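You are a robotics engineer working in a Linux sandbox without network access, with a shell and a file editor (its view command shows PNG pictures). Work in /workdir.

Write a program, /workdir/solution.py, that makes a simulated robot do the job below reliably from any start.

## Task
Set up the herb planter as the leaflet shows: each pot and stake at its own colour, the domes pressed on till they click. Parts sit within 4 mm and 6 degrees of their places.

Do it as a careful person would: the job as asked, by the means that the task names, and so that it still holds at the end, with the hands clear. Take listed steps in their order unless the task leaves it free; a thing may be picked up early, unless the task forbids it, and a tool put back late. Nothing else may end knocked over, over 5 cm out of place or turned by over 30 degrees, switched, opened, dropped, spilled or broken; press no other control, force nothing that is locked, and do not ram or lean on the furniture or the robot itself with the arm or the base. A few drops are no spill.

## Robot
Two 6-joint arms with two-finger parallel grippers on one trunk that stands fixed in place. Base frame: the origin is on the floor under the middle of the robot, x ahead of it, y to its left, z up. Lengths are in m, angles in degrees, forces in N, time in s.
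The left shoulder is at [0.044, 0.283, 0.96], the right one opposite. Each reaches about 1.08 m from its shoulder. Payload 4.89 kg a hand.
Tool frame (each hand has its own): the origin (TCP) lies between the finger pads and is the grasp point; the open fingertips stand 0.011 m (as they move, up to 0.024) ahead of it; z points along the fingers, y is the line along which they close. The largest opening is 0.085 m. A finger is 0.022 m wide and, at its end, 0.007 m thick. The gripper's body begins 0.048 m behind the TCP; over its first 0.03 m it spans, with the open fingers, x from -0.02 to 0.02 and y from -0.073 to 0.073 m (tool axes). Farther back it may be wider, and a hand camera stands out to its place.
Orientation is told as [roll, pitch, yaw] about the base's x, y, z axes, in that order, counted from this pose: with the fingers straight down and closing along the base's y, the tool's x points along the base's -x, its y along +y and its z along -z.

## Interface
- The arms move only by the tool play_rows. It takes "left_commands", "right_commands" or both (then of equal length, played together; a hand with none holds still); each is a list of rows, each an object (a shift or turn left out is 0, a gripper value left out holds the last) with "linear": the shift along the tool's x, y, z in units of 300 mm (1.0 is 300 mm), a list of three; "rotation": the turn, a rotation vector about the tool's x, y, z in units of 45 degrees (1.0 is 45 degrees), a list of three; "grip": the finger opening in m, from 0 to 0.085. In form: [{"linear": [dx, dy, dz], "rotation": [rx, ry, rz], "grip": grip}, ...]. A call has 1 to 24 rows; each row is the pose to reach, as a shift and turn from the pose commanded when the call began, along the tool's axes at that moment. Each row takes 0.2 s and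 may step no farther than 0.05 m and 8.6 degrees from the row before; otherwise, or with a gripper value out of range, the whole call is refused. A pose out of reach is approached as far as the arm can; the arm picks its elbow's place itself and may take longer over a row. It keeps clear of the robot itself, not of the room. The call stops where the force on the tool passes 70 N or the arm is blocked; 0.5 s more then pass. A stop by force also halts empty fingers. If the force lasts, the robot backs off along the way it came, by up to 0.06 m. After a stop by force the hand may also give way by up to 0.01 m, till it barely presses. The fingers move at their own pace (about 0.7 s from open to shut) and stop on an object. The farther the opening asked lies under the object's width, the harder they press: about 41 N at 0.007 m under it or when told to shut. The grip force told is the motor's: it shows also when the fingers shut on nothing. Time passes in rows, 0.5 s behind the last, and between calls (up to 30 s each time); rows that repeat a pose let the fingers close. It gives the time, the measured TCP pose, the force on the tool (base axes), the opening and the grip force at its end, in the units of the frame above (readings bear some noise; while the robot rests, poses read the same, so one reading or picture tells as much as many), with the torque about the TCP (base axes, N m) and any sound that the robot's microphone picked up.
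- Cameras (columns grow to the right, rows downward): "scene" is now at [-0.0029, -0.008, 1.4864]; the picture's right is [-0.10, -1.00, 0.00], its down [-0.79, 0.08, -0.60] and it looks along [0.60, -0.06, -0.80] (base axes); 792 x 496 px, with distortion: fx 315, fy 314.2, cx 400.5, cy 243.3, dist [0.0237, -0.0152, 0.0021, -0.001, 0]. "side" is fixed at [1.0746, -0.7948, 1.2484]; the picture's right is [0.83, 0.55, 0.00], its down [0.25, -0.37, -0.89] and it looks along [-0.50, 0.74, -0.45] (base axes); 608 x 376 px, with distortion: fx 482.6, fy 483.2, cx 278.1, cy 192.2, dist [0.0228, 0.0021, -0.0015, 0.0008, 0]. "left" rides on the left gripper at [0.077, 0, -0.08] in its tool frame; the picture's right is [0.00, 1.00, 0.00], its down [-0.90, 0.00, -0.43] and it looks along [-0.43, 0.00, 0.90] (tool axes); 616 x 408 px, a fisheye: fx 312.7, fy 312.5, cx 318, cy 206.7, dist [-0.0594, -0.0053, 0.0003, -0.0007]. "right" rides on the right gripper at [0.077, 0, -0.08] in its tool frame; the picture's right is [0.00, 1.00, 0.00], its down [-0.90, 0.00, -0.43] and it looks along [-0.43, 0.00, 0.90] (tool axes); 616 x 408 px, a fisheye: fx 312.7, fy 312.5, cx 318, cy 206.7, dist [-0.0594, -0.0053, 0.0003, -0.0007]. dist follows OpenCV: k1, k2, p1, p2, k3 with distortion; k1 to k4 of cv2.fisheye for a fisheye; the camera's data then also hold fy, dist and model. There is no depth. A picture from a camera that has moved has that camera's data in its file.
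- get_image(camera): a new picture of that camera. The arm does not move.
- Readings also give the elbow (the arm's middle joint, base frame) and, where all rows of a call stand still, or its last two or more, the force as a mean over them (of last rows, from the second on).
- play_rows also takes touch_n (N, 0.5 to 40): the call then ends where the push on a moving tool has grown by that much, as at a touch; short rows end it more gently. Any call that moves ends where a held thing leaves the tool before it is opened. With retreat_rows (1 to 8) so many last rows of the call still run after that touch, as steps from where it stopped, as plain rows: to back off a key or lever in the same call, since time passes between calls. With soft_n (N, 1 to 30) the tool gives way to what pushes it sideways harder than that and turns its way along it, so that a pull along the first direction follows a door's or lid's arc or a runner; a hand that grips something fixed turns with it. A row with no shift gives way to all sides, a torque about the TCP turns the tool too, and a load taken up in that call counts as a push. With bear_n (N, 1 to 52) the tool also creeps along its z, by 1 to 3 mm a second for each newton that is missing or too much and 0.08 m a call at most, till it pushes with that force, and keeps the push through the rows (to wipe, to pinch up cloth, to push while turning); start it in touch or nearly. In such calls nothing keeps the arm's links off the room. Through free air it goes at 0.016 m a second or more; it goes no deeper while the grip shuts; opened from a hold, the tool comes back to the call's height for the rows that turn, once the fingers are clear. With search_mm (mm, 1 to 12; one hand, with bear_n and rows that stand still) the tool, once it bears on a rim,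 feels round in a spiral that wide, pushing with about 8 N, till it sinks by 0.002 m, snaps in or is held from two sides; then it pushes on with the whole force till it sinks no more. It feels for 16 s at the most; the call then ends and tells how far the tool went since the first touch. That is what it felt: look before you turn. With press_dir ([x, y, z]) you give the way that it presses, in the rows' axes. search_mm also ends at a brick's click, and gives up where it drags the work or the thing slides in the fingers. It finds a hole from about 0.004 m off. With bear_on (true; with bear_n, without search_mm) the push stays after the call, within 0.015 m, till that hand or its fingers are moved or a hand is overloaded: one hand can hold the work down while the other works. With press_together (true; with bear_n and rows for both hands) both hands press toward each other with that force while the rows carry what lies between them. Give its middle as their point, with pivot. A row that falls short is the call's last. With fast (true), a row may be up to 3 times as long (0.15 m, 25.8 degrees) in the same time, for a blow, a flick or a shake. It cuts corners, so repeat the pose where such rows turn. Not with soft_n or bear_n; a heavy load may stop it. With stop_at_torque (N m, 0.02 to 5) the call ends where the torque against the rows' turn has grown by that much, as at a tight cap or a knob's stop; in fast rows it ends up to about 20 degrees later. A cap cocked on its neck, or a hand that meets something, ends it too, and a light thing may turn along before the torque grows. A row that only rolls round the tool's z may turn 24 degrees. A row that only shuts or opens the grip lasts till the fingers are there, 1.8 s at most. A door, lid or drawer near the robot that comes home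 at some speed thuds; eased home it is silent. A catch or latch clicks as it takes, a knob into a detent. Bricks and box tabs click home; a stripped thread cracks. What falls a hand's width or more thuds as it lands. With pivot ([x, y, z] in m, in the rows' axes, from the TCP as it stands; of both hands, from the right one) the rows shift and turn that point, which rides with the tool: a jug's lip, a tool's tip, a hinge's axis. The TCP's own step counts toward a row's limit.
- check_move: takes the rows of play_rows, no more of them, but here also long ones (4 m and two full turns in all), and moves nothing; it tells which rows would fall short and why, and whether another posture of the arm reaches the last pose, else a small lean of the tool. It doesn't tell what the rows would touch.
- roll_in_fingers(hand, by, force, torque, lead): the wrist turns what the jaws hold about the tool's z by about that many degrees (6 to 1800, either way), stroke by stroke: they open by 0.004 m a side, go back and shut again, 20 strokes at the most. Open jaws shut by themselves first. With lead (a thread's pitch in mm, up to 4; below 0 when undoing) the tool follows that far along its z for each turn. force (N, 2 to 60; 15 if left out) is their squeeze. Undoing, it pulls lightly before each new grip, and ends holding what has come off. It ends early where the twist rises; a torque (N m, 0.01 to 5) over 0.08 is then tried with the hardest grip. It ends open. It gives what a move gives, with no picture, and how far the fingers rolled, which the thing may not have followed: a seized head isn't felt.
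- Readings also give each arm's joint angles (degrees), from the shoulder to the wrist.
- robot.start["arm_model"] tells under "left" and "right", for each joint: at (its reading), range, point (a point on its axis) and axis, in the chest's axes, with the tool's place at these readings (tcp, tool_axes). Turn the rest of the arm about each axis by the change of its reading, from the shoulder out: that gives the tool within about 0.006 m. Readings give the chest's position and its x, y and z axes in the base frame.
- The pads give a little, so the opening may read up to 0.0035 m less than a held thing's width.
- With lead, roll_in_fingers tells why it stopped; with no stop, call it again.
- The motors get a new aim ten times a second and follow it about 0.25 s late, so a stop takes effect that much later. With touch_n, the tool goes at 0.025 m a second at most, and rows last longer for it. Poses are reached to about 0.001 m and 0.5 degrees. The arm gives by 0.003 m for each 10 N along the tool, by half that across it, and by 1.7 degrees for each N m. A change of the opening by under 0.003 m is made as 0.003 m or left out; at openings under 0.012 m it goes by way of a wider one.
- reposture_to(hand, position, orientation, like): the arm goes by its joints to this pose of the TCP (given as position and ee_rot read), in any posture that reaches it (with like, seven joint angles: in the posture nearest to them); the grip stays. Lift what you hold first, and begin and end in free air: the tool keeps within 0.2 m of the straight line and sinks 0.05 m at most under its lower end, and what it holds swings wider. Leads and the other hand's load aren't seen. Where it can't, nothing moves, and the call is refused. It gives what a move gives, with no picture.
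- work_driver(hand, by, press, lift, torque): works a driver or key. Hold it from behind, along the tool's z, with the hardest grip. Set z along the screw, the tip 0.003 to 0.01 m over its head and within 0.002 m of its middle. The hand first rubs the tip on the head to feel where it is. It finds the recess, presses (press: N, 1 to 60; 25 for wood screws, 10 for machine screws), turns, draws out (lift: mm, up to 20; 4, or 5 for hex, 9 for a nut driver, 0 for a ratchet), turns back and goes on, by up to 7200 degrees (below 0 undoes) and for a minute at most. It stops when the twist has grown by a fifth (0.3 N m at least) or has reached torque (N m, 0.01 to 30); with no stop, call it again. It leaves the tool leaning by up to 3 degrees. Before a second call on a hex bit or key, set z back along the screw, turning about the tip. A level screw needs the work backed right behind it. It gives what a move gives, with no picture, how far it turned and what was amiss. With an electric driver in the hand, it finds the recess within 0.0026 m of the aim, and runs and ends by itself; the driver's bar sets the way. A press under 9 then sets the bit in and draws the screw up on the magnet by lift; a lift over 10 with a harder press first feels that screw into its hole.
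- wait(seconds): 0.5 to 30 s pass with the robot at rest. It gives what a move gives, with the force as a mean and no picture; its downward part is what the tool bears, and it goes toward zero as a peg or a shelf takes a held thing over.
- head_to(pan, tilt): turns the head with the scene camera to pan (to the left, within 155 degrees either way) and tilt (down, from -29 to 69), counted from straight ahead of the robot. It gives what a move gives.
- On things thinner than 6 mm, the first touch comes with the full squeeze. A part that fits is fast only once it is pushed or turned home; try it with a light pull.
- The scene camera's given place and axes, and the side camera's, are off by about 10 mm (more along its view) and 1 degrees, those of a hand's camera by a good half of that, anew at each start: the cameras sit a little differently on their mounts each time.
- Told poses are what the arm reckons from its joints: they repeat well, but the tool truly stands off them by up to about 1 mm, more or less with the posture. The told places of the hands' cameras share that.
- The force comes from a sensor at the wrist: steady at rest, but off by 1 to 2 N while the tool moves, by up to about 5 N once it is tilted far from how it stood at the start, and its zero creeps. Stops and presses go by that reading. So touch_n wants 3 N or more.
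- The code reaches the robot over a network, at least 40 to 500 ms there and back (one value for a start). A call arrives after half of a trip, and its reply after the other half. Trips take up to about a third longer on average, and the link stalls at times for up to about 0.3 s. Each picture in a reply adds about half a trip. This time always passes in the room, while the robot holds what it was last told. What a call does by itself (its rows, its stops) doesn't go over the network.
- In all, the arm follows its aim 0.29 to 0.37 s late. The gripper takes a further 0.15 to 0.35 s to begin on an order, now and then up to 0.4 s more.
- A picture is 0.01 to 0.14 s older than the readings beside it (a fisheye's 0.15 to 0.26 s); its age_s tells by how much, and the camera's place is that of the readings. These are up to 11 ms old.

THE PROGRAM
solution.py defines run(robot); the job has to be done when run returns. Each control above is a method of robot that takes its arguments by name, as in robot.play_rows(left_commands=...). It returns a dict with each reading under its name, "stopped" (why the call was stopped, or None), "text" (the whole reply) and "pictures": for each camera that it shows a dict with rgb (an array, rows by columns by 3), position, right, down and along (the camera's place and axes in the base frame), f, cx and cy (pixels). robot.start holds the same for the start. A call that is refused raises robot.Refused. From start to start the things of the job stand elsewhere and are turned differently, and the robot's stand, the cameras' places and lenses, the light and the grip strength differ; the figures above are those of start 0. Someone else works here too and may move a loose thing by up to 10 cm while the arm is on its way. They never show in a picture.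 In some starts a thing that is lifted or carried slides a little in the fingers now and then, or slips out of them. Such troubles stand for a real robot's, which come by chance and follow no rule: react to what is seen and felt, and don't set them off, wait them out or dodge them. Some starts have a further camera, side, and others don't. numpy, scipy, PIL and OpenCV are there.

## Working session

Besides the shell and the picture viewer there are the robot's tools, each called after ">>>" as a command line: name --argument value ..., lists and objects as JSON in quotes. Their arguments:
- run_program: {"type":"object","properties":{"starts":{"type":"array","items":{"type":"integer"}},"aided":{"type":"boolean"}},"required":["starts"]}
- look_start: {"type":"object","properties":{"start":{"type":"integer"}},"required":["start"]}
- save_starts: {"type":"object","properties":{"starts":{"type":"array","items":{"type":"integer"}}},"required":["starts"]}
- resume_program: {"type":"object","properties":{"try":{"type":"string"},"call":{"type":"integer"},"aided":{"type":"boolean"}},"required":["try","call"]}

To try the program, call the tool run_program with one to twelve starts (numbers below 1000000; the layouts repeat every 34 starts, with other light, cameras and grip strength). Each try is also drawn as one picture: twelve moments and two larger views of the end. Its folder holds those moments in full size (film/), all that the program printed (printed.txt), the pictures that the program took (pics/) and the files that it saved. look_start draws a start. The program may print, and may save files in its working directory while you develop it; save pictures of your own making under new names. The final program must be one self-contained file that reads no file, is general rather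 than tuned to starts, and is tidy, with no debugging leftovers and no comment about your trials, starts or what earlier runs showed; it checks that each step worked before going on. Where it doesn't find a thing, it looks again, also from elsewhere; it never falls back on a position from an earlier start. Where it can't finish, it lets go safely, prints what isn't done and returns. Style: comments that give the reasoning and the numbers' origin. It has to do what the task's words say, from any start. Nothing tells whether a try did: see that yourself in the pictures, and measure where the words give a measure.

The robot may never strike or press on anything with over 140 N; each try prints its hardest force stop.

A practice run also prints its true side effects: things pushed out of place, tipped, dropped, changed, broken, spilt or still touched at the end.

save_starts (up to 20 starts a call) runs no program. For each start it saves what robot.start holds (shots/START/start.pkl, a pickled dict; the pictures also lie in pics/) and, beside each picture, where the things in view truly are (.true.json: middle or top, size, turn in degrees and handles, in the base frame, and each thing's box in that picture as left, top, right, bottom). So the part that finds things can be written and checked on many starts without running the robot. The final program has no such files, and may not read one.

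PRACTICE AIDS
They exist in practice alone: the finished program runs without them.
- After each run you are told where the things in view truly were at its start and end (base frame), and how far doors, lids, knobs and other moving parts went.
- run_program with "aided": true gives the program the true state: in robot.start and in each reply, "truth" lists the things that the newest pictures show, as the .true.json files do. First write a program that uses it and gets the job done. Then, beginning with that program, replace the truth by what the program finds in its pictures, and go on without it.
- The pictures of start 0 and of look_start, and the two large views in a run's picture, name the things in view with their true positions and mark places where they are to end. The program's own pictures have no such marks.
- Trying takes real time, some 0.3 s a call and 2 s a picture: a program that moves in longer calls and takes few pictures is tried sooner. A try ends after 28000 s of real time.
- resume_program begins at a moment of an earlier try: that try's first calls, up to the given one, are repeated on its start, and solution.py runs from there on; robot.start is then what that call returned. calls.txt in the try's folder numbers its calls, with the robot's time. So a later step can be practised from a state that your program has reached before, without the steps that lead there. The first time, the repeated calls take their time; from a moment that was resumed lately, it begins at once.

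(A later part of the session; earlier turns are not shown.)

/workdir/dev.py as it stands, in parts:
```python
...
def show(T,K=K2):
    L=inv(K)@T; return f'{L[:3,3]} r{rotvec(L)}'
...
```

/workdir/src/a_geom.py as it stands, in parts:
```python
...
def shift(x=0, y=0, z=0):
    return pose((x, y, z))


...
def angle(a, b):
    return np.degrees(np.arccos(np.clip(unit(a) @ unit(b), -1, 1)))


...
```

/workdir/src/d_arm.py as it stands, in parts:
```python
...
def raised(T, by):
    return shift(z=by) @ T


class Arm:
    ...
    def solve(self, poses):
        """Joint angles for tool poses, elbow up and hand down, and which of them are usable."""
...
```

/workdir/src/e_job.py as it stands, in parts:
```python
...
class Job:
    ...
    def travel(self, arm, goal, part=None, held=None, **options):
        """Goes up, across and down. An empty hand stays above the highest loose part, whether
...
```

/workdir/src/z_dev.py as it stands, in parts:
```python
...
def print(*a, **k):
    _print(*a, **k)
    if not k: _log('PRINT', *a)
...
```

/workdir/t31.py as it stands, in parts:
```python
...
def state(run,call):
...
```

>>> run_program --starts '[107,112,113,114,115,116,117,118,119,120,121,122]' --aided true

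```text
start 107: the program ran to its end; ended at 748 s after 392 calls; force stops 0; side effects: none; picture: runs/030_start107/film.png
truly, at the start (base frame, m): pot deck middle [0.575, -0.125, 0.773], turned -45.0 degrees; basil seedling pot middle [0.508, 0.113, 0.786], turned -138.0 degrees; basil stake middle [0.577, 0.245, 0.779], turned -45.0 degrees; dill seedling pot middle [0.354, 0.085, 0.786], turned -45.0 degrees; dill stake middle [0.509, 0.177, 0.779], turned -45.0 degrees; thyme seedling pot middle [0.415, 0.177, 0.786], turned -131.0 degrees; thyme stake middle [0.611, 0.278, 0.779], turned -45.0 degrees; cress seedling pot middle [0.385, 0.013, 0.786], turned 138.0 degrees; cress stake middle [0.543, 0.211, 0.779], turned -45.0 degrees; water gauge middle [0.861, -0.154, 0.795], turned -45.0 degrees; lamp mast middle [0.947, -0.17, 0.766], turned -45.0 degrees; grow lamp middle [0.779, 0.079, 0.768], turned -45.0 degrees; clear dome middle [0.806, -0.193, 0.774], turned 130.0 degrees; clear dome middle [0.78, -0.426, 0.769], turned -2.0 degrees; clear dome middle [0.836, -0.36, 0.772], turned 108.0 degrees; clear dome middle [0.737, -0.287, 0.774], turned -94.0 degrees
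truly, at the end (base frame, m): pot deck middle [0.669, -0.032, 0.821], turned -45.0 degrees; basil seedling pot middle [0.599, 0.051, 0.816], turned -153.0 degrees; basil stake middle [0.57, 0.022, 0.815], turned -45.0 degrees; dill seedling pot middle [0.642, 0.006, 0.816], turned -110.0 degrees; dill stake middle [0.613, -0.023, 0.815], turned -45.0 degrees; thyme seedling pot middle [0.706, -0.058, 0.816], turned 164.0 degrees; thyme stake middle [0.677, -0.087, 0.815], turned -45.0 degrees; cress seedling pot middle [0.751, -0.103, 0.816], turned 95.0 degrees; cress stake middle [0.721, -0.132, 0.815], turned -44.0 degrees; water gauge middle [0.748, -0.152, 0.806], turned 71.0 degrees; lamp mast middle [0.713, 0.012, 0.881], turned 135.0 degrees; grow lamp middle [0.689, -0.012, 0.967], turned -45.0 degrees; clear dome middle [0.706, -0.058, 0.845], turned 144.0 degrees; clear dome middle [0.599, 0.051, 0.845], turned 68.0 degrees; clear dome middle [0.642, 0.006, 0.845], turned 106.0 degrees; clear dome middle [0.751, -0.103, 0.845], turned -109.0 degrees
The planter is set up.
real 2107s cpu 118s shots 81

start 112: the program ran to its end; ended at 828 s after 432 calls; force stops 0; side effects: none; picture: runs/030_start112/film.png
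truly, at the start (base frame, m): pot deck middle [0.575, -0.125, 0.773], turned -45.0 degrees; basil seedling pot middle [0.494, 0.088, 0.786], turned -59.0 degrees; basil stake middle [0.577, 0.245, 0.779], turned -45.0 degrees; dill seedling pot middle [0.354, 0.085, 0.786], turned -45.0 degrees; dill stake middle [0.509, 0.177, 0.779], turned -45.0 degrees; thyme seedling pot middle [0.428, 0.187, 0.786], turned -26.0 degrees; thyme stake middle [0.611, 0.278, 0.779], turned -45.0 degrees; cress seedling pot middle [0.384, -0.002, 0.786], turned -98.0 degrees; cress stake middle [0.543, 0.211, 0.779], turned -45.0 degrees; water gauge middle [0.861, -0.154, 0.795], turned -45.0 degrees; lamp mast middle [0.947, -0.17, 0.766], turned -45.0 degrees; grow lamp middle [0.779, 0.079, 0.768], turned -45.0 degrees; clear dome middle [0.824, -0.212, 0.774], turned -137.0 degrees; clear dome middle [0.843, -0.405, 0.763], turned 11.0 degrees; clear dome middle [0.867, -0.308, 0.774], turned -107.0 degrees; clear dome middle [0.687, -0.301, 0.774], turned 43.0 degrees
truly, at the end (base frame, m): pot deck middle [0.669, -0.032, 0.821], turned -45.0 degrees; basil seedling pot middle [0.599, 0.05, 0.816], turned -14.0 degrees; basil stake middle [0.569, 0.022, 0.815], turned -45.0 degrees; dill seedling pot middle [0.643, 0.005, 0.816], turned -116.0 degrees; dill stake middle [0.614, -0.023, 0.815], turned -46.0 degrees; thyme seedling pot middle [0.706, -0.058, 0.816], turned -93.0 degrees; thyme stake middle [0.677, -0.088, 0.815], turned -46.0 degrees; cress seedling pot middle [0.751, -0.103, 0.816], turned -134.0 degrees; cress stake middle [0.721, -0.132, 0.815], turned -46.0 degrees; water gauge middle [0.747, -0.152, 0.806], turned 70.0 degrees; lamp mast middle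 [0.712, 0.012, 0.881], turned 135.0 degrees; grow lamp middle [0.689, -0.012, 0.967], turned -45.0 degrees; clear dome middle [0.706, -0.058, 0.845], turned -151.0 degrees; clear dome middle [0.751, -0.103, 0.845], turned 6.0 degrees; clear dome middle [0.599, 0.05, 0.845], turned -91.0 degrees; clear dome middle [0.643, 0.005, 0.845], turned 30.0 degrees
The planter is set up.
real 2255s cpu 114s shots 86

start 113: the program ran to its end; ended at 879 s after 444 calls; force stops 0; side effects: none; picture: runs/030_start113/film.png
truly, at the start (base frame, m): pot deck middle [0.61, -0.09, 0.773], turned -45.0 degrees; basil seedling pot middle [0.511, 0.125, 0.786], turned -45.0 degrees; basil stake middle [0.612, 0.28, 0.779], turned -45.0 degrees; dill seedling pot middle [0.369, 0.124, 0.786], turned -157.0 degrees; dill stake middle [0.545, 0.212, 0.779], turned -45.0 degrees; thyme seedling pot middle [0.479, 0.194, 0.786], turned -51.0 degrees; thyme stake middle [0.646, 0.314, 0.779], turned -45.0 degrees; cress seedling pot middle [0.448, 0.061, 0.786], turned -45.0 degrees; cress stake middle [0.578, 0.246, 0.779], turned -45.0 degrees; water gauge middle [0.896, -0.118, 0.795], turned -45.0 degrees; lamp mast middle [0.983, -0.135, 0.766], turned -45.0 degrees; grow lamp middle [0.805, 0.129, 0.768], turned 141.0 degrees; clear dome middle [0.825, -0.189, 0.774], turned -45.0 degrees; clear dome middle [0.782, -0.36, 0.772], turned -8.0 degrees; clear dome middle [0.909, -0.267, 0.774], turned 40.0 degrees; clear dome middle [0.762, -0.253, 0.774], turned -45.0 degrees
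truly, at the end (base frame, m): pot deck middle [0.704, 0.004, 0.821], turned -45.0 degrees; basil seedling pot middle [0.632, 0.086, 0.816], turned -51.0 degrees; basil stake middle [0.604, 0.057, 0.815], turned -44.0 degrees; dill seedling pot middle [0.678, 0.041, 0.816], turned 138.0 degrees; dill stake middle [0.648, 0.013, 0.815], turned -44.0 degrees; thyme seedling pot middle [0.741, -0.022, 0.816], turned -115.0 degrees; thyme stake middle [0.713, -0.051, 0.815], turned -44.0 degrees; cress seedling pot middle [0.786, -0.067, 0.816], turned -78.0 degrees; cress stake middle [0.757, -0.095, 0.815], turned -44.0 degrees; water gauge middle [0.784, -0.115, 0.806], turned 41.0 degrees; lamp mast middle [0.748, 0.048, 0.881], turned 135.0 degrees; grow lamp middle [0.724, 0.024, 0.967], turned -45.0 degrees; clear dome middle [0.678, 0.041, 0.845], turned -41.0 degrees; clear dome middle [0.632, 0.086, 0.845], turned 20.0 degrees; clear dome middle [0.741, -0.022, 0.845], turned 35.0 degrees; clear dome middle [0.786, -0.067, 0.845], turned -59.0 degrees
The planter is set up.
real 2419s cpu 117s shots 85

start 114: the program ran to its end; ended at 986 s after 511 calls; force stops 0; side effects: none; picture: runs/030_start114/film.png
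truly, at the start (base frame, m): pot deck middle [0.575, -0.125, 0.773], turned -45.0 degrees; basil seedling pot middle [0.484, 0.117, 0.786], turned -155.0 degrees; basil stake middle [0.577, 0.245, 0.779], turned -45.0 degrees; dill seedling pot middle [0.342, 0.064, 0.786], turned 74.0 degrees; dill stake middle [0.509, 0.177, 0.779], turned -45.0 degrees; thyme seedling pot middle [0.447, 0.196, 0.786], turned -127.0 degrees; thyme stake middle [0.611, 0.278, 0.779], turned -45.0 degrees; cress seedling pot middle [0.401, 0.005, 0.786], turned -131.0 degrees; cress stake middle [0.543, 0.211, 0.779], turned -45.0 degrees; water gauge middle [0.861, -0.154, 0.795], turned -45.0 degrees; lamp mast middle [0.947, -0.17, 0.766], turned -45.0 degrees; grow lamp middle [0.779, 0.079, 0.768], turned -45.0 degrees; clear dome middle [0.79, -0.224, 0.774], turned -45.0 degrees; clear dome middle [0.812, -0.421, 0.763], turned 28.0 degrees; clear dome middle [0.848, -0.283, 0.774], turned -45.0 degrees; clear dome middle [0.779, -0.314, 0.774], turned -116.0 degrees
truly, at the end (base frame, m): pot deck middle [0.669, -0.033, 0.821], turned -45.0 degrees; basil seedling pot middle [0.599, 0.049, 0.816], turned -160.0 degrees; basil stake middle [0.569, 0.021, 0.815], turned -45.0 degrees; dill seedling pot middle [0.644, 0.005, 0.816], turned 31.0 degrees; dill stake middle [0.614, -0.025, 0.815], turned -45.0 degrees; thyme seedling pot middle [0.707, -0.059, 0.816], turned 175.0 degrees; thyme stake middle [0.678, -0.087, 0.815], turned -45.0 degrees; cress seedling pot middle [0.751, -0.103, 0.816], turned 143.0 degrees; cress stake middle [0.722, -0.132, 0.815], turned -45.0 degrees; water gauge middle [0.749, -0.152, 0.806], turned 70.0 degrees; lamp mast middle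 [0.712, 0.012, 0.881], turned 135.0 degrees; grow lamp middle [0.688, -0.011, 0.967], turned -45.0 degrees; clear dome middle [0.707, -0.059, 0.845], turned -38.0 degrees; clear dome middle [0.644, 0.005, 0.845], turned 25.0 degrees; clear dome middle [0.599, 0.049, 0.845], turned 0.0 degrees; clear dome middle [0.751, -0.103, 0.845], turned -130.0 degrees
the part slipped out of the fingers
the part slipped out of the fingers
The planter is set up.
real 2681s cpu 184s shots 97

start 115: the program ran to its end; ended at 1032 s after 476 calls; force stops 0; side effects: none; picture: runs/030_start115/film.png
truly, at the start (base frame, m): pot deck middle [0.595, 0.268, 0.773], turned 0.0 degrees; basil seedling pot middle [0.361, 0.315, 0.786], turned -118.0 degrees; basil stake middle [0.335, 0.531, 0.779], turned 0.0 degrees; dill seedling pot middle [0.269, 0.281, 0.786], turned -22.0 degrees; dill stake middle [0.335, 0.435, 0.779], turned 0.0 degrees; thyme seedling pot middle [0.269, 0.412, 0.786], turned 104.0 degrees; thyme stake middle [0.335, 0.579, 0.779], turned 0.0 degrees; cress seedling pot middle [0.375, 0.23, 0.786], turned -131.0 degrees; cress stake middle [0.335, 0.483, 0.779], turned 0.0 degrees; water gauge middle [0.817, 0.45, 0.795], turned 0.0 degrees; lamp mast middle [0.89, 0.5, 0.766], turned 0.0 degrees; grow lamp middle [0.595, 0.557, 0.768], turned 0.0 degrees; clear dome middle [0.817, 0.35, 0.774], turned 0.0 degrees; clear dome middle [0.957, 0.266, 0.769], turned -101.0 degrees; clear dome middle [0.91, 0.358, 0.774], turned 91.0 degrees; clear dome middle [0.83, 0.219, 0.774], turned 173.0 degrees
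truly, at the end (base frame, m): pot deck middle [0.595, 0.401, 0.821], turned 0.0 degrees; basil seedling pot middle [0.486, 0.409, 0.816], turned -109.0 degrees; basil stake middle [0.335, 0.531, 0.779], turned 0.0 degrees; dill seedling pot middle [0.55, 0.409, 0.816], turned 7.0 degrees; dill stake middle [0.335, 0.435, 0.779], turned 0.0 degrees; thyme seedling pot middle [0.64, 0.409, 0.816], turned 133.0 degrees; thyme stake middle [0.335, 0.579, 0.779], turned 0.0 degrees; cress seedling pot middle [0.702, 0.408, 0.816], turned -112.0 degrees; cress stake middle [0.335, 0.483, 0.779], turned 0.0 degrees; water gauge middle [0.817, 0.45, 0.795], turned 0.0 degrees; lamp mast middle [0.89, 0.5, 0.766], turned 0.0 degrees; grow lamp middle [0.595, 0.557, 0.768], turned 0.0 degrees; clear dome middle [0.64, 0.409, 0.845], turned 10.0 degrees; clear dome middle [0.827, 0.268, 0.777], turned -60.0 degrees; clear dome middle [0.702, 0.408, 0.845], turned 113.0 degrees; clear dome middle [0.55, 0.409, 0.845], turned -154.0 degrees
the part slipped out of the fingers
the left arm was held up
the left arm was held up
the left arm was held up
the left arm was held up
the left arm was held up
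the left arm was held up
the left arm was held up
the left arm was held up
the left arm was held up
giving up on the dome for the green pot
Not done: dome for the green pot, green stake, yellow stake, purple stake, red stake, gauge, mast, lamp
real 2477s cpu 227s shots 102

start 116: the program ran to its end; ended at 944 s after 415 calls; force stops 0; side effects: none; picture: runs/030_start116/film.png
truly, at the start (base frame, m): pot deck middle [0.575, -0.125, 0.773], turned -45.0 degrees; basil seedling pot middle [0.462, 0.096, 0.786], turned 38.0 degrees; basil stake middle [0.577, 0.245, 0.779], turned -45.0 degrees; dill seedling pot middle [0.354, 0.085, 0.786], turned -45.0 degrees; dill stake middle [0.509, 0.177, 0.779], turned -45.0 degrees; thyme seedling pot middle [0.417, 0.148, 0.786], turned -45.0 degrees; thyme stake middle [0.611, 0.278, 0.779], turned -45.0 degrees; cress seedling pot middle [0.412, 0.026, 0.786], turned -45.0 degrees; cress stake middle [0.543, 0.211, 0.779], turned -45.0 degrees; water gauge middle [0.861, -0.154, 0.795], turned -45.0 degrees; lamp mast middle [0.947, -0.17, 0.766], turned -45.0 degrees; grow lamp middle [0.752, 0.127, 0.768], turned -43.0 degrees; clear dome middle [0.782, -0.232, 0.774], turned 23.0 degrees; clear dome middle [0.843, -0.41, 0.763], turned -1.0 degrees; clear dome middle [0.804, -0.329, 0.774], turned -60.0 degrees; clear dome middle [0.694, -0.312, 0.774], turned 97.0 degrees
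truly, at the end (base frame, m): pot deck middle [0.669, -0.032, 0.821], turned -45.0 degrees; basil seedling pot middle [0.598, 0.051, 0.816], turned 72.0 degrees; basil stake middle [0.569, 0.021, 0.815], turned -45.0 degrees; dill seedling pot middle [0.643, 0.006, 0.816], turned -109.0 degrees; dill stake middle [0.613, -0.024, 0.815], turned -45.0 degrees; thyme seedling pot middle [0.707, -0.058, 0.816], turned -109.0 degrees; thyme stake middle [0.678, -0.087, 0.815], turned -45.0 degrees; cress seedling pot middle [0.751, -0.103, 0.816], turned -90.0 degrees; cress stake middle [0.722, -0.131, 0.815], turned -45.0 degrees; water gauge middle [0.75, -0.151, 0.806], turned 72.0 degrees; lamp mast middle [0.712, 0.012, 0.881], turned 135.0 degrees; grow lamp middle [0.689, -0.011, 0.967], turned -45.0 degrees; clear dome middle [0.751, -0.103, 0.845], turned 37.0 degrees; clear dome middle [0.707, -0.058, 0.845], turned -17.0 degrees; clear dome middle [0.643, 0.006, 0.845], turned -76.0 degrees; clear dome middle [0.598, 0.051, 0.845], turned 112.0 degrees
the part slipped out of the fingers
The planter is set up.
real 2464s cpu 164s shots 85

start 117: the program ran to its end; ended at 791 s after 402 calls; force stops 0; side effects: none; picture: runs/030_start117/film.png
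truly, at the start (base frame, m): pot deck middle [0.575, -0.125, 0.773], turned -45.0 degrees; basil seedling pot middle [0.497, 0.111, 0.786], turned 44.0 degrees; basil stake middle [0.577, 0.245, 0.779], turned -45.0 degrees; dill seedling pot middle [0.337, 0.047, 0.786], turned 39.0 degrees; dill stake middle [0.509, 0.177, 0.779], turned -45.0 degrees; thyme seedling pot middle [0.396, 0.154, 0.786], turned -72.0 degrees; thyme stake middle [0.611, 0.278, 0.779], turned -45.0 degrees; cress seedling pot middle [0.412, 0.026, 0.786], turned -45.0 degrees; cress stake middle [0.543, 0.211, 0.779], turned -45.0 degrees; water gauge middle [0.861, -0.154, 0.795], turned -45.0 degrees; lamp mast middle [0.947, -0.17, 0.766], turned -45.0 degrees; grow lamp middle [0.779, 0.079, 0.768], turned -45.0 degrees; clear dome middle [0.79, -0.224, 0.774], turned -45.0 degrees; clear dome middle [0.767, -0.408, 0.77], turned -48.0 degrees; clear dome middle [0.848, -0.283, 0.774], turned -45.0 degrees; clear dome middle [0.706, -0.316, 0.774], turned 162.0 degrees
truly, at the end (base frame, m): pot deck middle [0.669, -0.032, 0.821], turned -45.0 degrees; basil seedling pot middle [0.599, 0.051, 0.816], turned 30.0 degrees; basil stake middle [0.569, 0.022, 0.815], turned -45.0 degrees; dill seedling pot middle [0.643, 0.006, 0.816], turned -15.0 degrees; dill stake middle [0.614, -0.023, 0.815], turned -45.0 degrees; thyme seedling pot middle [0.707, -0.057, 0.816], turned -137.0 degrees; thyme stake middle [0.678, -0.086, 0.815], turned -44.0 degrees; cress seedling pot middle [0.752, -0.102, 0.816], turned -70.0 degrees; cress stake middle [0.723, -0.131, 0.815], turned -45.0 degrees; water gauge middle [0.749, -0.151, 0.806], turned 71.0 degrees; lamp mast middle [0.713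, 0.012, 0.881], turned 135.0 degrees; grow lamp middle [0.689, -0.012, 0.967], turned -45.0 degrees; clear dome middle [0.752, -0.102, 0.845], turned -51.0 degrees; clear dome middle [0.599, 0.051, 0.845], turned 46.0 degrees; clear dome middle [0.707, -0.057, 0.845], turned -49.0 degrees; clear dome middle [0.643, 0.006, 0.845], turned 160.0 degrees
the red pot isn't where it was seen
The planter is set up.
real 2188s cpu 156s shots 86

start 118: the program ran to its end; ended at 845 s after 409 calls; force stops 0; side effects: none; picture: runs/030_start118/film.png
truly, at the start (base frame, m): pot deck middle [0.575, -0.125, 0.773], turned -45.0 degrees; basil seedling pot middle [0.475, 0.059, 0.786], turned -140.0 degrees; basil stake middle [0.577, 0.245, 0.779], turned -45.0 degrees; dill seedling pot middle [0.354, 0.085, 0.786], turned -45.0 degrees; dill stake middle [0.509, 0.177, 0.779], turned -45.0 degrees; thyme seedling pot middle [0.417, 0.148, 0.786], turned -45.0 degrees; thyme stake middle [0.611, 0.278, 0.779], turned -45.0 degrees; cress seedling pot middle [0.412, 0.026, 0.786], turned -45.0 degrees; cress stake middle [0.543, 0.211, 0.779], turned -45.0 degrees; water gauge middle [0.861, -0.154, 0.795], turned -45.0 degrees; lamp mast middle [0.947, -0.17, 0.766], turned -45.0 degrees; grow lamp middle [0.779, 0.079, 0.768], turned -45.0 degrees; clear dome middle [0.79, -0.224, 0.774], turned -45.0 degrees; clear dome middle [0.739, -0.398, 0.77], turned 55.0 degrees; clear dome middle [0.863, -0.293, 0.774], turned 125.0 degrees; clear dome middle [0.726, -0.288, 0.774], turned -45.0 degrees
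truly, at the end (base frame, m): pot deck middle [0.669, -0.032, 0.821], turned -45.0 degrees; basil seedling pot middle [0.599, 0.051, 0.816], turned -144.0 degrees; basil stake middle [0.57, 0.021, 0.815], turned -46.0 degrees; dill seedling pot middle [0.644, 0.006, 0.816], turned -112.0 degrees; dill stake middle [0.614, -0.023, 0.815], turned -46.0 degrees; thyme seedling pot middle [0.707, -0.058, 0.816], turned -111.0 degrees; thyme stake middle [0.678, -0.088, 0.815], turned -46.0 degrees; cress seedling pot middle [0.75, -0.103, 0.816], turned -80.0 degrees; cress stake middle [0.721, -0.132, 0.815], turned -45.0 degrees; water gauge middle [0.748, -0.152, 0.806], turned 69.0 degrees; lamp mast middle [0.712, 0.013, 0.881], turned 135.0 degrees; grow lamp middle [0.689, -0.011, 0.967], turned -45.0 degrees; clear dome middle [0.707, -0.058, 0.845], turned -40.0 degrees; clear dome middle [0.599, 0.051, 0.845], turned 80.0 degrees; clear dome middle [0.644, 0.006, 0.845], turned 111.0 degrees; clear dome middle [0.75, -0.103, 0.845], turned -61.0 degrees
The planter is set up.
real 2325s cpu 112s shots 83

start 119: the program ran to its end; ended at 766 s after 395 calls; force stops 0; side effects: none; picture: runs/030_start119/film.png
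truly, at the start (base frame, m): pot deck middle [0.61, -0.09, 0.773], turned -45.0 degrees; basil seedling pot middle [0.523, 0.133, 0.786], turned 38.0 degrees; basil stake middle [0.612, 0.28, 0.779], turned -45.0 degrees; dill seedling pot middle [0.389, 0.12, 0.786], turned -45.0 degrees; dill stake middle [0.545, 0.212, 0.779], turned -45.0 degrees; thyme seedling pot middle [0.453, 0.184, 0.786], turned -45.0 degrees; thyme stake middle [0.646, 0.314, 0.779], turned -45.0 degrees; cress seedling pot middle [0.448, 0.061, 0.786], turned -45.0 degrees; cress stake middle [0.578, 0.246, 0.779], turned -45.0 degrees; water gauge middle [0.896, -0.118, 0.795], turned -45.0 degrees; lamp mast middle [0.983, -0.135, 0.766], turned -45.0 degrees; grow lamp middle [0.814, 0.114, 0.768], turned -45.0 degrees; clear dome middle [0.808, -0.19, 0.774], turned -2.0 degrees; clear dome middle [0.86, -0.351, 0.769], turned -136.0 degrees; clear dome middle [0.866, -0.257, 0.774], turned 120.0 degrees; clear dome middle [0.747, -0.248, 0.774], turned 163.0 degrees
truly, at the end (base frame, m): pot deck middle [0.705, 0.003, 0.821], turned -45.0 degrees; basil seedling pot middle [0.634, 0.085, 0.816], turned 32.0 degrees; basil stake middle [0.605, 0.056, 0.815], turned -45.0 degrees; dill seedling pot middle [0.679, 0.041, 0.816], turned -110.0 degrees; dill stake middle [0.65, 0.012, 0.815], turned -45.0 degrees; thyme seedling pot middle [0.743, -0.023, 0.816], turned -110.0 degrees; thyme stake middle [0.713, -0.051, 0.815], turned -45.0 degrees; cress seedling pot middle [0.787, -0.067, 0.816], turned -80.0 degrees; cress stake middle [0.758, -0.097, 0.815], turned -45.0 degrees; water gauge middle [0.785, -0.116, 0.806], turned 72.0 degrees; lamp mast middle [0.748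, 0.047, 0.881], turned 135.0 degrees; grow lamp middle [0.725, 0.023, 0.967], turned -45.0 degrees; clear dome middle [0.679, 0.041, 0.845], turned 11.0 degrees; clear dome middle [0.634, 0.085, 0.845], turned -111.0 degrees; clear dome middle [0.743, -0.023, 0.845], turned 115.0 degrees; clear dome middle [0.787, -0.067, 0.845], turned 146.0 degrees
The planter is set up.
real 2079s cpu 111s shots 80

start 120: the program ran to its end; ended at 721 s after 397 calls; force stops 0; side effects: none; picture: runs/030_start120/film.png
truly, at the start (base frame, m): pot deck middle [0.539, -0.161, 0.773], turned -45.0 degrees; basil seedling pot middle [0.441, 0.054, 0.786], turned -45.0 degrees; basil stake middle [0.542, 0.209, 0.779], turned -45.0 degrees; dill seedling pot middle [0.306, 0.032, 0.786], turned -115.0 degrees; dill stake middle [0.474, 0.141, 0.779], turned -45.0 degrees; thyme seedling pot middle [0.373, 0.126, 0.786], turned -34.0 degrees; thyme stake middle [0.576, 0.243, 0.779], turned -45.0 degrees; cress seedling pot middle [0.357, -0.036, 0.786], turned 132.0 degrees; cress stake middle [0.508, 0.175, 0.779], turned -45.0 degrees; water gauge middle [0.825, -0.189, 0.795], turned -45.0 degrees; lamp mast middle [0.912, -0.205, 0.766], turned -45.0 degrees; grow lamp middle [0.744, 0.043, 0.768], turned -45.0 degrees; clear dome middle [0.754, -0.26, 0.774], turned -45.0 degrees; clear dome middle [0.713, -0.439, 0.77], turned 139.0 degrees; clear dome middle [0.792, -0.345, 0.774], turned -175.0 degrees; clear dome middle [0.691, -0.323, 0.774], turned -45.0 degrees
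truly, at the end (base frame, m): pot deck middle [0.633, -0.067, 0.821], turned -45.0 degrees; basil seedling pot middle [0.562, 0.016, 0.816], turned -60.0 degrees; basil stake middle [0.533, -0.013, 0.815], turned -45.0 degrees; dill seedling pot middle [0.607, -0.029, 0.816], turned 179.0 degrees; dill stake middle [0.577, -0.058, 0.815], turned -45.0 degrees; thyme seedling pot middle [0.671, -0.093, 0.816], turned -100.0 degrees; thyme stake middle [0.641, -0.122, 0.815], turned -45.0 degrees; cress seedling pot middle [0.716, -0.137, 0.816], turned 97.0 degrees; cress stake middle [0.686, -0.166, 0.815], turned -45.0 degrees; water gauge middle [0.712, -0.186, 0.806], turned -69.0 degrees; lamp mast middle [0.677, -0.023, 0.881], turned 135.0 degrees; grow lamp middle [0.654, -0.047, 0.967], turned -45.0 degrees; clear dome middle [0.716, -0.137, 0.845], turned -50.0 degrees; clear dome middle [0.562, 0.016, 0.845], turned -156.0 degrees; clear dome middle [0.607, -0.029, 0.845], turned 171.0 degrees; clear dome middle [0.671, -0.093, 0.845], turned -50.0 degrees
The planter is set up.
real 2006s cpu 103s shots 81

start 121: the program ran to its end; ended at 785 s after 406 calls; force stops 0; side effects: none; picture: runs/030_start121/film.png
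truly, at the start (base frame, m): pot deck middle [0.575, -0.125, 0.773], turned -45.0 degrees; basil seedling pot middle [0.476, 0.09, 0.786], turned -45.0 degrees; basil stake middle [0.577, 0.245, 0.779], turned -45.0 degrees; dill seedling pot middle [0.343, 0.076, 0.786], turned -132.0 degrees; dill stake middle [0.509, 0.177, 0.779], turned -45.0 degrees; thyme seedling pot middle [0.438, 0.177, 0.786], turned 163.0 degrees; thyme stake middle [0.611, 0.279, 0.779], turned -45.0 degrees; cress seedling pot middle [0.412, 0.035, 0.786], turned 130.0 degrees; cress stake middle [0.543, 0.211, 0.779], turned -45.0 degrees; water gauge middle [0.861, -0.153, 0.795], turned -45.0 degrees; lamp mast middle [0.948, -0.17, 0.766], turned -45.0 degrees; grow lamp middle [0.779, 0.079, 0.768], turned -45.0 degrees; clear dome middle [0.79, -0.224, 0.774], turned -45.0 degrees; clear dome middle [0.796, -0.43, 0.763], turned -118.0 degrees; clear dome middle [0.86, -0.318, 0.774], turned 15.0 degrees; clear dome middle [0.687, -0.341, 0.771], turned -19.0 degrees
truly, at the end (base frame, m): pot deck middle [0.668, -0.031, 0.821], turned -45.0 degrees; basil seedling pot middle [0.597, 0.051, 0.816], turned -52.0 degrees; basil stake middle [0.568, 0.023, 0.815], turned -45.0 degrees; dill seedling pot middle [0.643, 0.007, 0.816], turned 163.0 degrees; dill stake middle [0.613, -0.022, 0.815], turned -45.0 degrees; thyme seedling pot middle [0.707, -0.057, 0.816], turned 98.0 degrees; thyme stake middle [0.677, -0.086, 0.815], turned -45.0 degrees; cress seedling pot middle [0.751, -0.101, 0.816], turned 97.0 degrees; cress stake middle [0.721, -0.13, 0.815], turned -45.0 degrees; water gauge middle [0.748, -0.15, 0.806], turned 69.0 degrees; lamp mast middle [0.712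, 0.013, 0.881], turned 135.0 degrees; grow lamp middle [0.689, -0.011, 0.967], turned -45.0 degrees; clear dome middle [0.751, -0.101, 0.845], turned -49.0 degrees; clear dome middle [0.707, -0.057, 0.845], turned -111.0 degrees; clear dome middle [0.643, 0.007, 0.845], turned 9.0 degrees; clear dome middle [0.597, 0.051, 0.845], turned 8.0 degrees
The planter is set up.
real 2135s cpu 106s shots 81

start 122: the program ran to its end; ended at 748 s after 401 calls; force stops 0; side effects: none; picture: runs/030_start122/film.png
truly, at the start (base frame, m): pot deck middle [0.575, -0.125, 0.773], turned -45.0 degrees; basil seedling pot middle [0.482, 0.113, 0.786], turned -118.0 degrees; basil stake middle [0.577, 0.245, 0.779], turned -45.0 degrees; dill seedling pot middle [0.354, 0.085, 0.786], turned -45.0 degrees; dill stake middle [0.509, 0.177, 0.779], turned -45.0 degrees; thyme seedling pot middle [0.426, 0.19, 0.786], turned -90.0 degrees; thyme stake middle [0.611, 0.278, 0.779], turned -45.0 degrees; cress seedling pot middle [0.389, 0.003, 0.786], turned 65.0 degrees; cress stake middle [0.543, 0.211, 0.779], turned -45.0 degrees; water gauge middle [0.861, -0.154, 0.795], turned -45.0 degrees; lamp mast middle [0.947, -0.17, 0.766], turned -45.0 degrees; grow lamp middle [0.779, 0.079, 0.768], turned -45.0 degrees; clear dome middle [0.753, -0.268, 0.774], turned -70.0 degrees; clear dome middle [0.83, -0.393, 0.763], turned -110.0 degrees; clear dome middle [0.848, -0.283, 0.774], turned -45.0 degrees; clear dome middle [0.723, -0.345, 0.774], turned 44.0 degrees
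truly, at the end (base frame, m): pot deck middle [0.669, -0.032, 0.821], turned -45.0 degrees; basil seedling pot middle [0.599, 0.051, 0.816], turned -123.0 degrees; basil stake middle [0.569, 0.021, 0.815], turned -45.0 degrees; dill seedling pot middle [0.643, 0.006, 0.816], turned -108.0 degrees; dill stake middle [0.614, -0.023, 0.815], turned -45.0 degrees; thyme seedling pot middle [0.707, -0.058, 0.816], turned -158.0 degrees; thyme stake middle [0.678, -0.087, 0.815], turned -45.0 degrees; cress seedling pot middle [0.751, -0.102, 0.816], turned 22.0 degrees; cress stake middle [0.722, -0.132, 0.815], turned -45.0 degrees; water gauge middle [0.748, -0.151, 0.806], turned 70.0 degrees; lamp mast middle [0.713, 0.012, 0.881], turned 135.0 degrees; grow lamp middle [0.689, -0.012, 0.967], turned -45.0 degrees; clear dome middle [0.707, -0.058, 0.845], turned -77.0 degrees; clear dome middle [0.643, 0.006, 0.845], turned -105.0 degrees; clear dome middle [0.751, -0.102, 0.845], turned -62.0 degrees; clear dome middle [0.599, 0.051, 0.845], turned 69.0 degrees
The planter is set up.
real 2119s cpu 110s shots 82
```

```bash
cd /workdir && cat runs/030_start107/printed.txt; grep -n "PRINT" runs/030_start115/log.txt | head -3; awk '/slipped out/{f=1} f' runs/030_start115/log.txt | grep -v "candidate\|stock\|\] check\|\] base" | cut -c1-260 | head -70
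```

```text
The planter is set up.
real 2107s cpu 118s shots 81
321:[201 398s p42] PRINT the part slipped out of the fingers
515:[333 731s p65] PRINT the left arm was held up
523:[349 764s p69] PRINT the left arm was held up
[201 398s p42] PRINT the part slipped out of the fingers
[201 398s p42] trouble dome for the green pot
[205 406s p42] MOVED clear dome [363.0  -3.0 769.0] -> [422.0  62.0 763.0] t180 y-11
[215 422s p46] searching tank 4
[215 422s p46] found dome for the green pot [420.7  62.6 786.7] t179.4 y-86.9 q0.67 sh0.66 L130 [62 68 67 70]  ERR[-1.3  1.0  0.2] t180 y-11
[215 422s p46] plan dome for the yellow pot cost 0.4 left [235.1 -48.8 786.4] r[  0.0  -0.0 -10.0] -> [-45.8 140.5 857.5] r[ 0.0  0.0 20.0] 
[218 458s p47] hover dome for the yellow pot [235.1 -48.7 750.8] t0.0 y0.3 q0.64 sh0.58 L59 [63]  ERR[-1.2  1.7  0.3] t0 y173
[218 458s p47] hover2 dome for the yellow pot [235.0 -48.7 750.7] t0.0 y0.3 q0.60 sh0.54 L169 [63 68 45 57]  ERR[-1.2  1.7  0.2] t0 y173
[222 466s p47] gripped dome for the yellow pot [235.0 -48.9 786.9] r[ -0.0  -0.0 -10.0] F [-0.6  0.3  1.0] op 49.9 
[225 473s p47] MOVED clear dome [236.0 -50.0 774.0] -> [-46.0 140.0 884.0] t0 y-154
[225 473s p48] held dome for the yellow pot [-46.6 140.3 861.1] t1.0 y19.9 q0.44 sh0.47 L59 [43] slide[0.6 0.4 3.9][ 0.0 -1.0  0.0] s0.29/0.47 high None ERR[-1.2  0.4  0.6] t0 y-154
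[228 479s p48] peck dome for the yellow pot [0.0 0.0] [0.3 0.3 1.3] F [-0.1 -0.1  1.3] op 50.8 
[231 483s p48] MOVED clear dome [-46.0 140.0 884.0] -> [-45.0 140.0 846.0] t0 y-154
[234 488s p49] pressed dome for the yellow pot [-46.5 140.9 893.6] r[ 0.0  0.0 15.0] F [-0.2 -0.1  1.0] op 0.0  4
[235 491s p49] TEXT ['heard: snap']
[235 491s p49] pressed dome for the yellow pot [-45.7 140.8 891.9] r[ 0.0  0.0 15.0] F [-6.1 -0.3 30.4] op 0.0 SNAP 30
[236 492s p49] plan dome for the purple pot cost 0.5 left [222.3  82.2 786.3] r[ 0.0 -0.0  0.0] -> [ 44.3 140.3 857.4] r[ 0.0  0.0 10.0] 
[239 498s p50] hover dome for the purple pot [221.8  82.2 749.9] t0.5 y0.4 q0.64 sh0.58 L59 [63]  ERR[-1.2  1.6 -0.6] t0 y-0
[239 498s p50] hover2 dome for the purple pot [222.0  82.2 749.8] t0.4 y0.5 q0.58 sh0.51 L174 [64 63 53 40]  ERR[-1.1  1.6 -0.7] t0 y-0
[243 506s p50] gripped dome for the purple pot [222.3  82.6 786.6] r[0.0 1.0 0.0] F [-0.3  0.4  1.2] op 49.6 SNAP
[246 511s p50] MOVED clear dome [-45.0 140.0 846.0] -> [ 45.0 140.0 888.0] t1 y10
[246 511s p50] MOVED clear dome [223.0  81.0 774.0] -> [-45.0 140.0 845.0] t0 y-154
[246 511s p51] held dome for the purple pot [ 44.4 140.3 863.5] t0.5 y10.2 q0.44 sh0.45 L56 [44] slide[0.1 0.7 0.1][-0.0 -0.4 -0.0] s0.45/0.41 high None ERR[-1.1  0.7 -1.0] t1 y10
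[248 516s p51] peck dome for the purple pot [0.0 0.0] [0.3 0.0 0.1] F [0.2 0.2 1.0] op 50.8 
[251 520s p51] MOVED clear dome [ 45.0 140.0 888.0] -> [ 46.0 140.0 846.0] t0 y10
[254 525s p52] pressed dome for the purple pot [ 44.2 140.5 893.3] r[ 0.0 -0.0 15.0] F [0.1 0.2 0.2] op 0.0  4
[255 528s p52] TEXT ['heard: snap']
[255 528s p52] pressed dome for the purple pot [ 44.6 140.4 892.1] r[ 0.0 -0.0 15.0] F [-5.9 -0.3 29.9] op 0.0 SNAP 30
[256 529s p52] plan dome for the red pot cost 0.7 left [315.5  90.4 786.7] r[  2.0  -3.0 -11.0] -> [107.3 140.4 857.3] r[ 0.0  0.0 10.0] 
[259 535s p53] hover dome for the red pot [315.1  90.2 750.6] t0.3 y-1.1 q0.64 sh0.57 L60 [63]  ERR[-1.1  1.6  0.1] t0 y91
[259 535s p53] hover2 dome for the red pot [315.3  90.3 750.4] t0.2 y-1.6 q0.52 sh0.43 L174 [61 47 45 40]  ERR[-1.0  1.6 -0.1] t0 y91
[263 543s p53] gripped dome for the red pot [315.2  90.9 786.7] r[  0.0  -0.0 -12.0] F [0.0 0.2 0.7] op 49.6 SNAP
[266 549s p53] MOVED clear dome [ 46.0 140.0 846.0] -> [108.0 140.0 889.0] t1 y113
[266 549s p54] held dome for the red pot [107.4 140.8 865.7] t0.6 y10.0 q0.43 sh0.45 L55 [42] slide[-0.1  0.7 -0.3][-0.1 -0.0  0.0] s0.45/0.40 high None ERR[-0.7  1.1  0.2] t1 y113
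[268 554s p54] peck dome for the red pot [0.0 0.0] [-0.3 -0.8  0.7] F [0.3 0.3 0.6] op 50.8 
[271 558s p54] MOVED clear dome [108.0 140.0 889.0] -> [ 46.0 140.0 845.0] t0 y10
[271 558s p54] MOVED clear dome [316.0  89.0 774.0] -> [107.0 139.0 846.0] t0 y113
[274 563s p55] pressed dome for the red pot [106.4 140.4 893.4] r[ 0.0  0.0 15.0] F [-0.7  0.4  1.9] op 0.0  4
[275 566s p55] pressed dome for the red pot [107.3 140.3 893.3] r[ 0.0 -0.0 15.0] F [-5.0  1.1 29.8] op 0.0  30
[276 569s p55] TEXT ['heard: snap']
[276 569s p55] pressed dome for the red pot [107.2 140.5 892.0] r[ 0.0 -0.0 15.0] F [-11.4  -0.5  51.6] op 0.0 SNAP 52
[277 571s p55] plan dome for the green pot cost 32.5 left [414.6  56.7 777.2] r[ 16.0 -43.0  41.0] -> [-205.8   -2.3  784.6] r[ 0.0 45.0 -0.0] STOPOVER
[280 589s p56] hover dome for the green pot [420.4  61.6 786.8] t179.4 y-87.0 q0.73 sh0.68 L45 [72]  ERR[-1.8  0.3  0.3] t180 y-11
[280 589s p56] hover2 dome for the green pot [420.8  62.5 786.5] t179.3 y-86.6 q0.66 sh0.65 L175 [67 60 63 68 71]  ERR[-1.1  1.0  0.0] t180 y-11
[284 597s p56] gripped dome for the green pot [415.2  56.8 777.0] r[ 17.0 -44.0  41.0] F [ 0.2 -1.5  0.4] op 49.6 SNAP
[288 608s p56] setdown dome for the green pot
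[293 614s p56] MOVED clear dome [-45.0 140.0 845.0] -> [-263.0    4.0  774.0] t180 y-67
[293 614s p56] MOVED clear dome [107.0 139.0 846.0] -> [-44.0 140.0 845.0] t0 y-154
[296 620s p57] MOVED clear dome [422.0  62.0 763.0] -> [108.0 139.0 845.0] t0 y113
[303 634s p60] searching tank 4
[303 634s p60] found dome for the green pot [-263.3    4.6  798.0] t179.2 y121.9 q0.65 sh0.64 L146 [76 58 61 64]  ERR[-0.8  1.1  0.5] t180 y-67
[303 634s p60] plan dome for the green pot cost 32.2 left [-255.0    3.5  788.4] r[ 4.0 45.0 -8.0] -> [223.8 -10.9 784.5] r[ 21.0 -41.0  24.0] STOPOVER
[307 671s p61] hover dome for the green pot [-263.3    4.4  797.8] t179.8 y121.7 q0.66 sh0.61 L42 [65]  ERR[-0.5  0.8  0.3] t180 y-67
[307 671s p61] hover2 dome for the green pot [-263.3    4.5  797.9] t179.8 y121.8 q0.63 sh0.62 L188 [61 78 52 61 63]  ERR[-0.6  0.9  0.4] t180 y-67
[311 679s p61] gripped dome for the green pot [-255.0    3.2  788.4] r[ 3.0 45.0 -8.0] F [-1.8  2.3  2.2] op 49.9 
[314 688s p61] setdown dome for the green pot
[320 702s p61] MOVED clear dome [-263.0    4.0  774.0] -> [233.0  -1.0 777.0] t90 y-60
[330 721s p65] searching tank 4
[330 721s p65] found dome for the green pot [212.1 -11.3 776.0] t89.9 y119.3 q0.44 sh0.51 L166 [30 39 48 56]  ERR[-0.9  1.9 -0.9] t90 y-60
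[330 721s p65] plan dome for the green pot cost 32.1 left [233.5   4.6 784.1] r[-31.0  38.0  20.0] -> [-114.2  134.5  848.1] r[ 20.0 -42.0  47.0] 
[332 728s p65] TEXT ['left hand out of reach, approached as far as the arm can: row 12 (row 12: joint 3 at its end (1 is at the shoulder); short by 0.005 m and 4.0 degrees)']
[333 731s p65] PRINT the left arm was held up
[333 731s p65] trouble dome for the green pot
[346 756s p69] searching tank 4
[346 756s p69] plan dome for the green pot cost 32.1 left [233.5   4.6 784.1] r[-31.0  38.0  20.0] -> [-114.2  134.5  848.1] r[ 20.0 -42.0  47.0] 
[348 761s p69] TEXT ['left hand out of reach, approached as far as the arm can: row 12 (row 12: joint 3 at its end (1 is at the shoulder); short by 0.005 m and 5.0 degrees)']
[349 764s p69] PRINT the left arm was held up
[349 764s p69] trouble dome for the green pot
[362 789s p73] searching tank 4
[362 789s p73] plan dome for the green pot cost 32.1 left [233.5   4.6 784.1] r[-31.0  38.0  20.0] -> [-114.2  134.5  848.1] r[ 20.0 -42.0  47.0] 
```

```bash
cd /workdir && cat > t47.py <<'E'
from t31 import *
d,j,P,K,ev=state('030_start115',330)
part=P['dome for the green pot']; part.pose=[e for e in d['events'] if e['what']=='found' and e['call']==330][-1]['pose']; part.strayed=True
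arm=j.arms[0]; j.active=arm; arm.tool=d['shots'][65]['tool']; arm.opening=85
print(arm.limits)
plan=j.plan(part); print(plan.cost,show(plan.pick,K),plan.final)
def go(*w,**k):
    q,u=arm.solve(w)
    for T,a,b in zip(w,q,u): print(T[:3,3],angle(T[:3,2],-Z).round(),a,b)
arm.go=go
j.travel(arm,plan.pick@shift(z=-60),grip=66)
print(arm.solve([plan.pick,raised(plan.pick,100),raised(plan.pick@shift(z=-60),60)]))
E
python t47.py; grep -h "out of reach\|CHECK" runs/0[23]*/log.txt | cut -c1-200 | grep -v "^\[3[3-9][0-9] [789]..s\|^\[4.. " | head; grep -c "held up" runs/0[23]*/log.txt | grep -v ":0"
```

```text
[[-170.  170.]
 [ -95.  112.]
 [   2.  164.]
 [ -66.  273.]
 [-170.  170.]
 [-175.  175.]]
32.087223418337956 [233.49   4.64 784.07] r[  25.63 -134.98   38.94] True
[819.2  258.03 918.26] 6.0 [ 1.33 46.01 56.7  96.82 87.51 70.32] True
[822.91 263.07 908.82] 13.0 [ 0.12 50.39 49.31 88.1  84.9  63.33] True
[826.61 268.1  899.38] 19.0 [-1.07 55.43 40.89 79.01 82.28 56.36] True
[830.31 273.13 889.94] 25.0 [-2.26 61.46 30.73 69.17 79.67 49.39] True
[834.02 278.17 880.49] 31.0 [-3.43 69.83 15.96 57.05 77.06 42.44] True
[837.72 283.2  874.94] 37.0 [-4.7  86.21  2.   34.32 74.26 35.66] False
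[841.42 288.24 874.94] 43.0 [ -4.95 135.39   2.   -34.13  70.95  29.68] False
[845.13 293.27 874.94] 49.0 [ 13.24 136.88  27.   -34.89  89.77   3.27] False
[848.83 298.3  874.94] 55.0 [  7.46 150.02  27.   -48.57  82.78  -1.39] False
[852.53 303.34 874.94] 61.0 [ 11.3  147.24  27.   -50.    84.64 -11.12] False
[856.24 308.37 874.94] 48.0 [-10.89 117.01   2.   -18.78  60.22   2.36] False
[856.24 308.37 874.94] 48.0 [-10.89 117.01   2.   -18.78  60.22   2.36] False
[856.24 308.37 874.94] 48.0 [-10.89 117.01   2.   -18.78  60.22   2.36] False
[856.24 308.37 823.85] 48.0 [-10.22  92.47   2.    31.54  61.17   0.94] False
(array([[ -8.2 ,  75.01,  23.94,  58.74,  60.22,   2.17],
       [ -8.2 ,  73.06,  13.25,  46.11,  60.22,   2.17],
       [-15.47,  99.52,  27.  ,  -0.49,  85.05, -18.5 ]]), array([ True,  True, False]))
[276 574s p59] CHECK right hand would fall short: row 6 (row 6: the arm would meet the robot's body; short by 0.022 m and 0.0 degrees; another posture of the arm reaches the last pose)
[277 574s p59] CHECK right hand would fall short: row 6 (row 6: the arm would meet the robot's body; short by 0.022 m and 0.0 degrees; another posture of the arm reaches the last pose)
runs/030_start115/log.txt:9
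```

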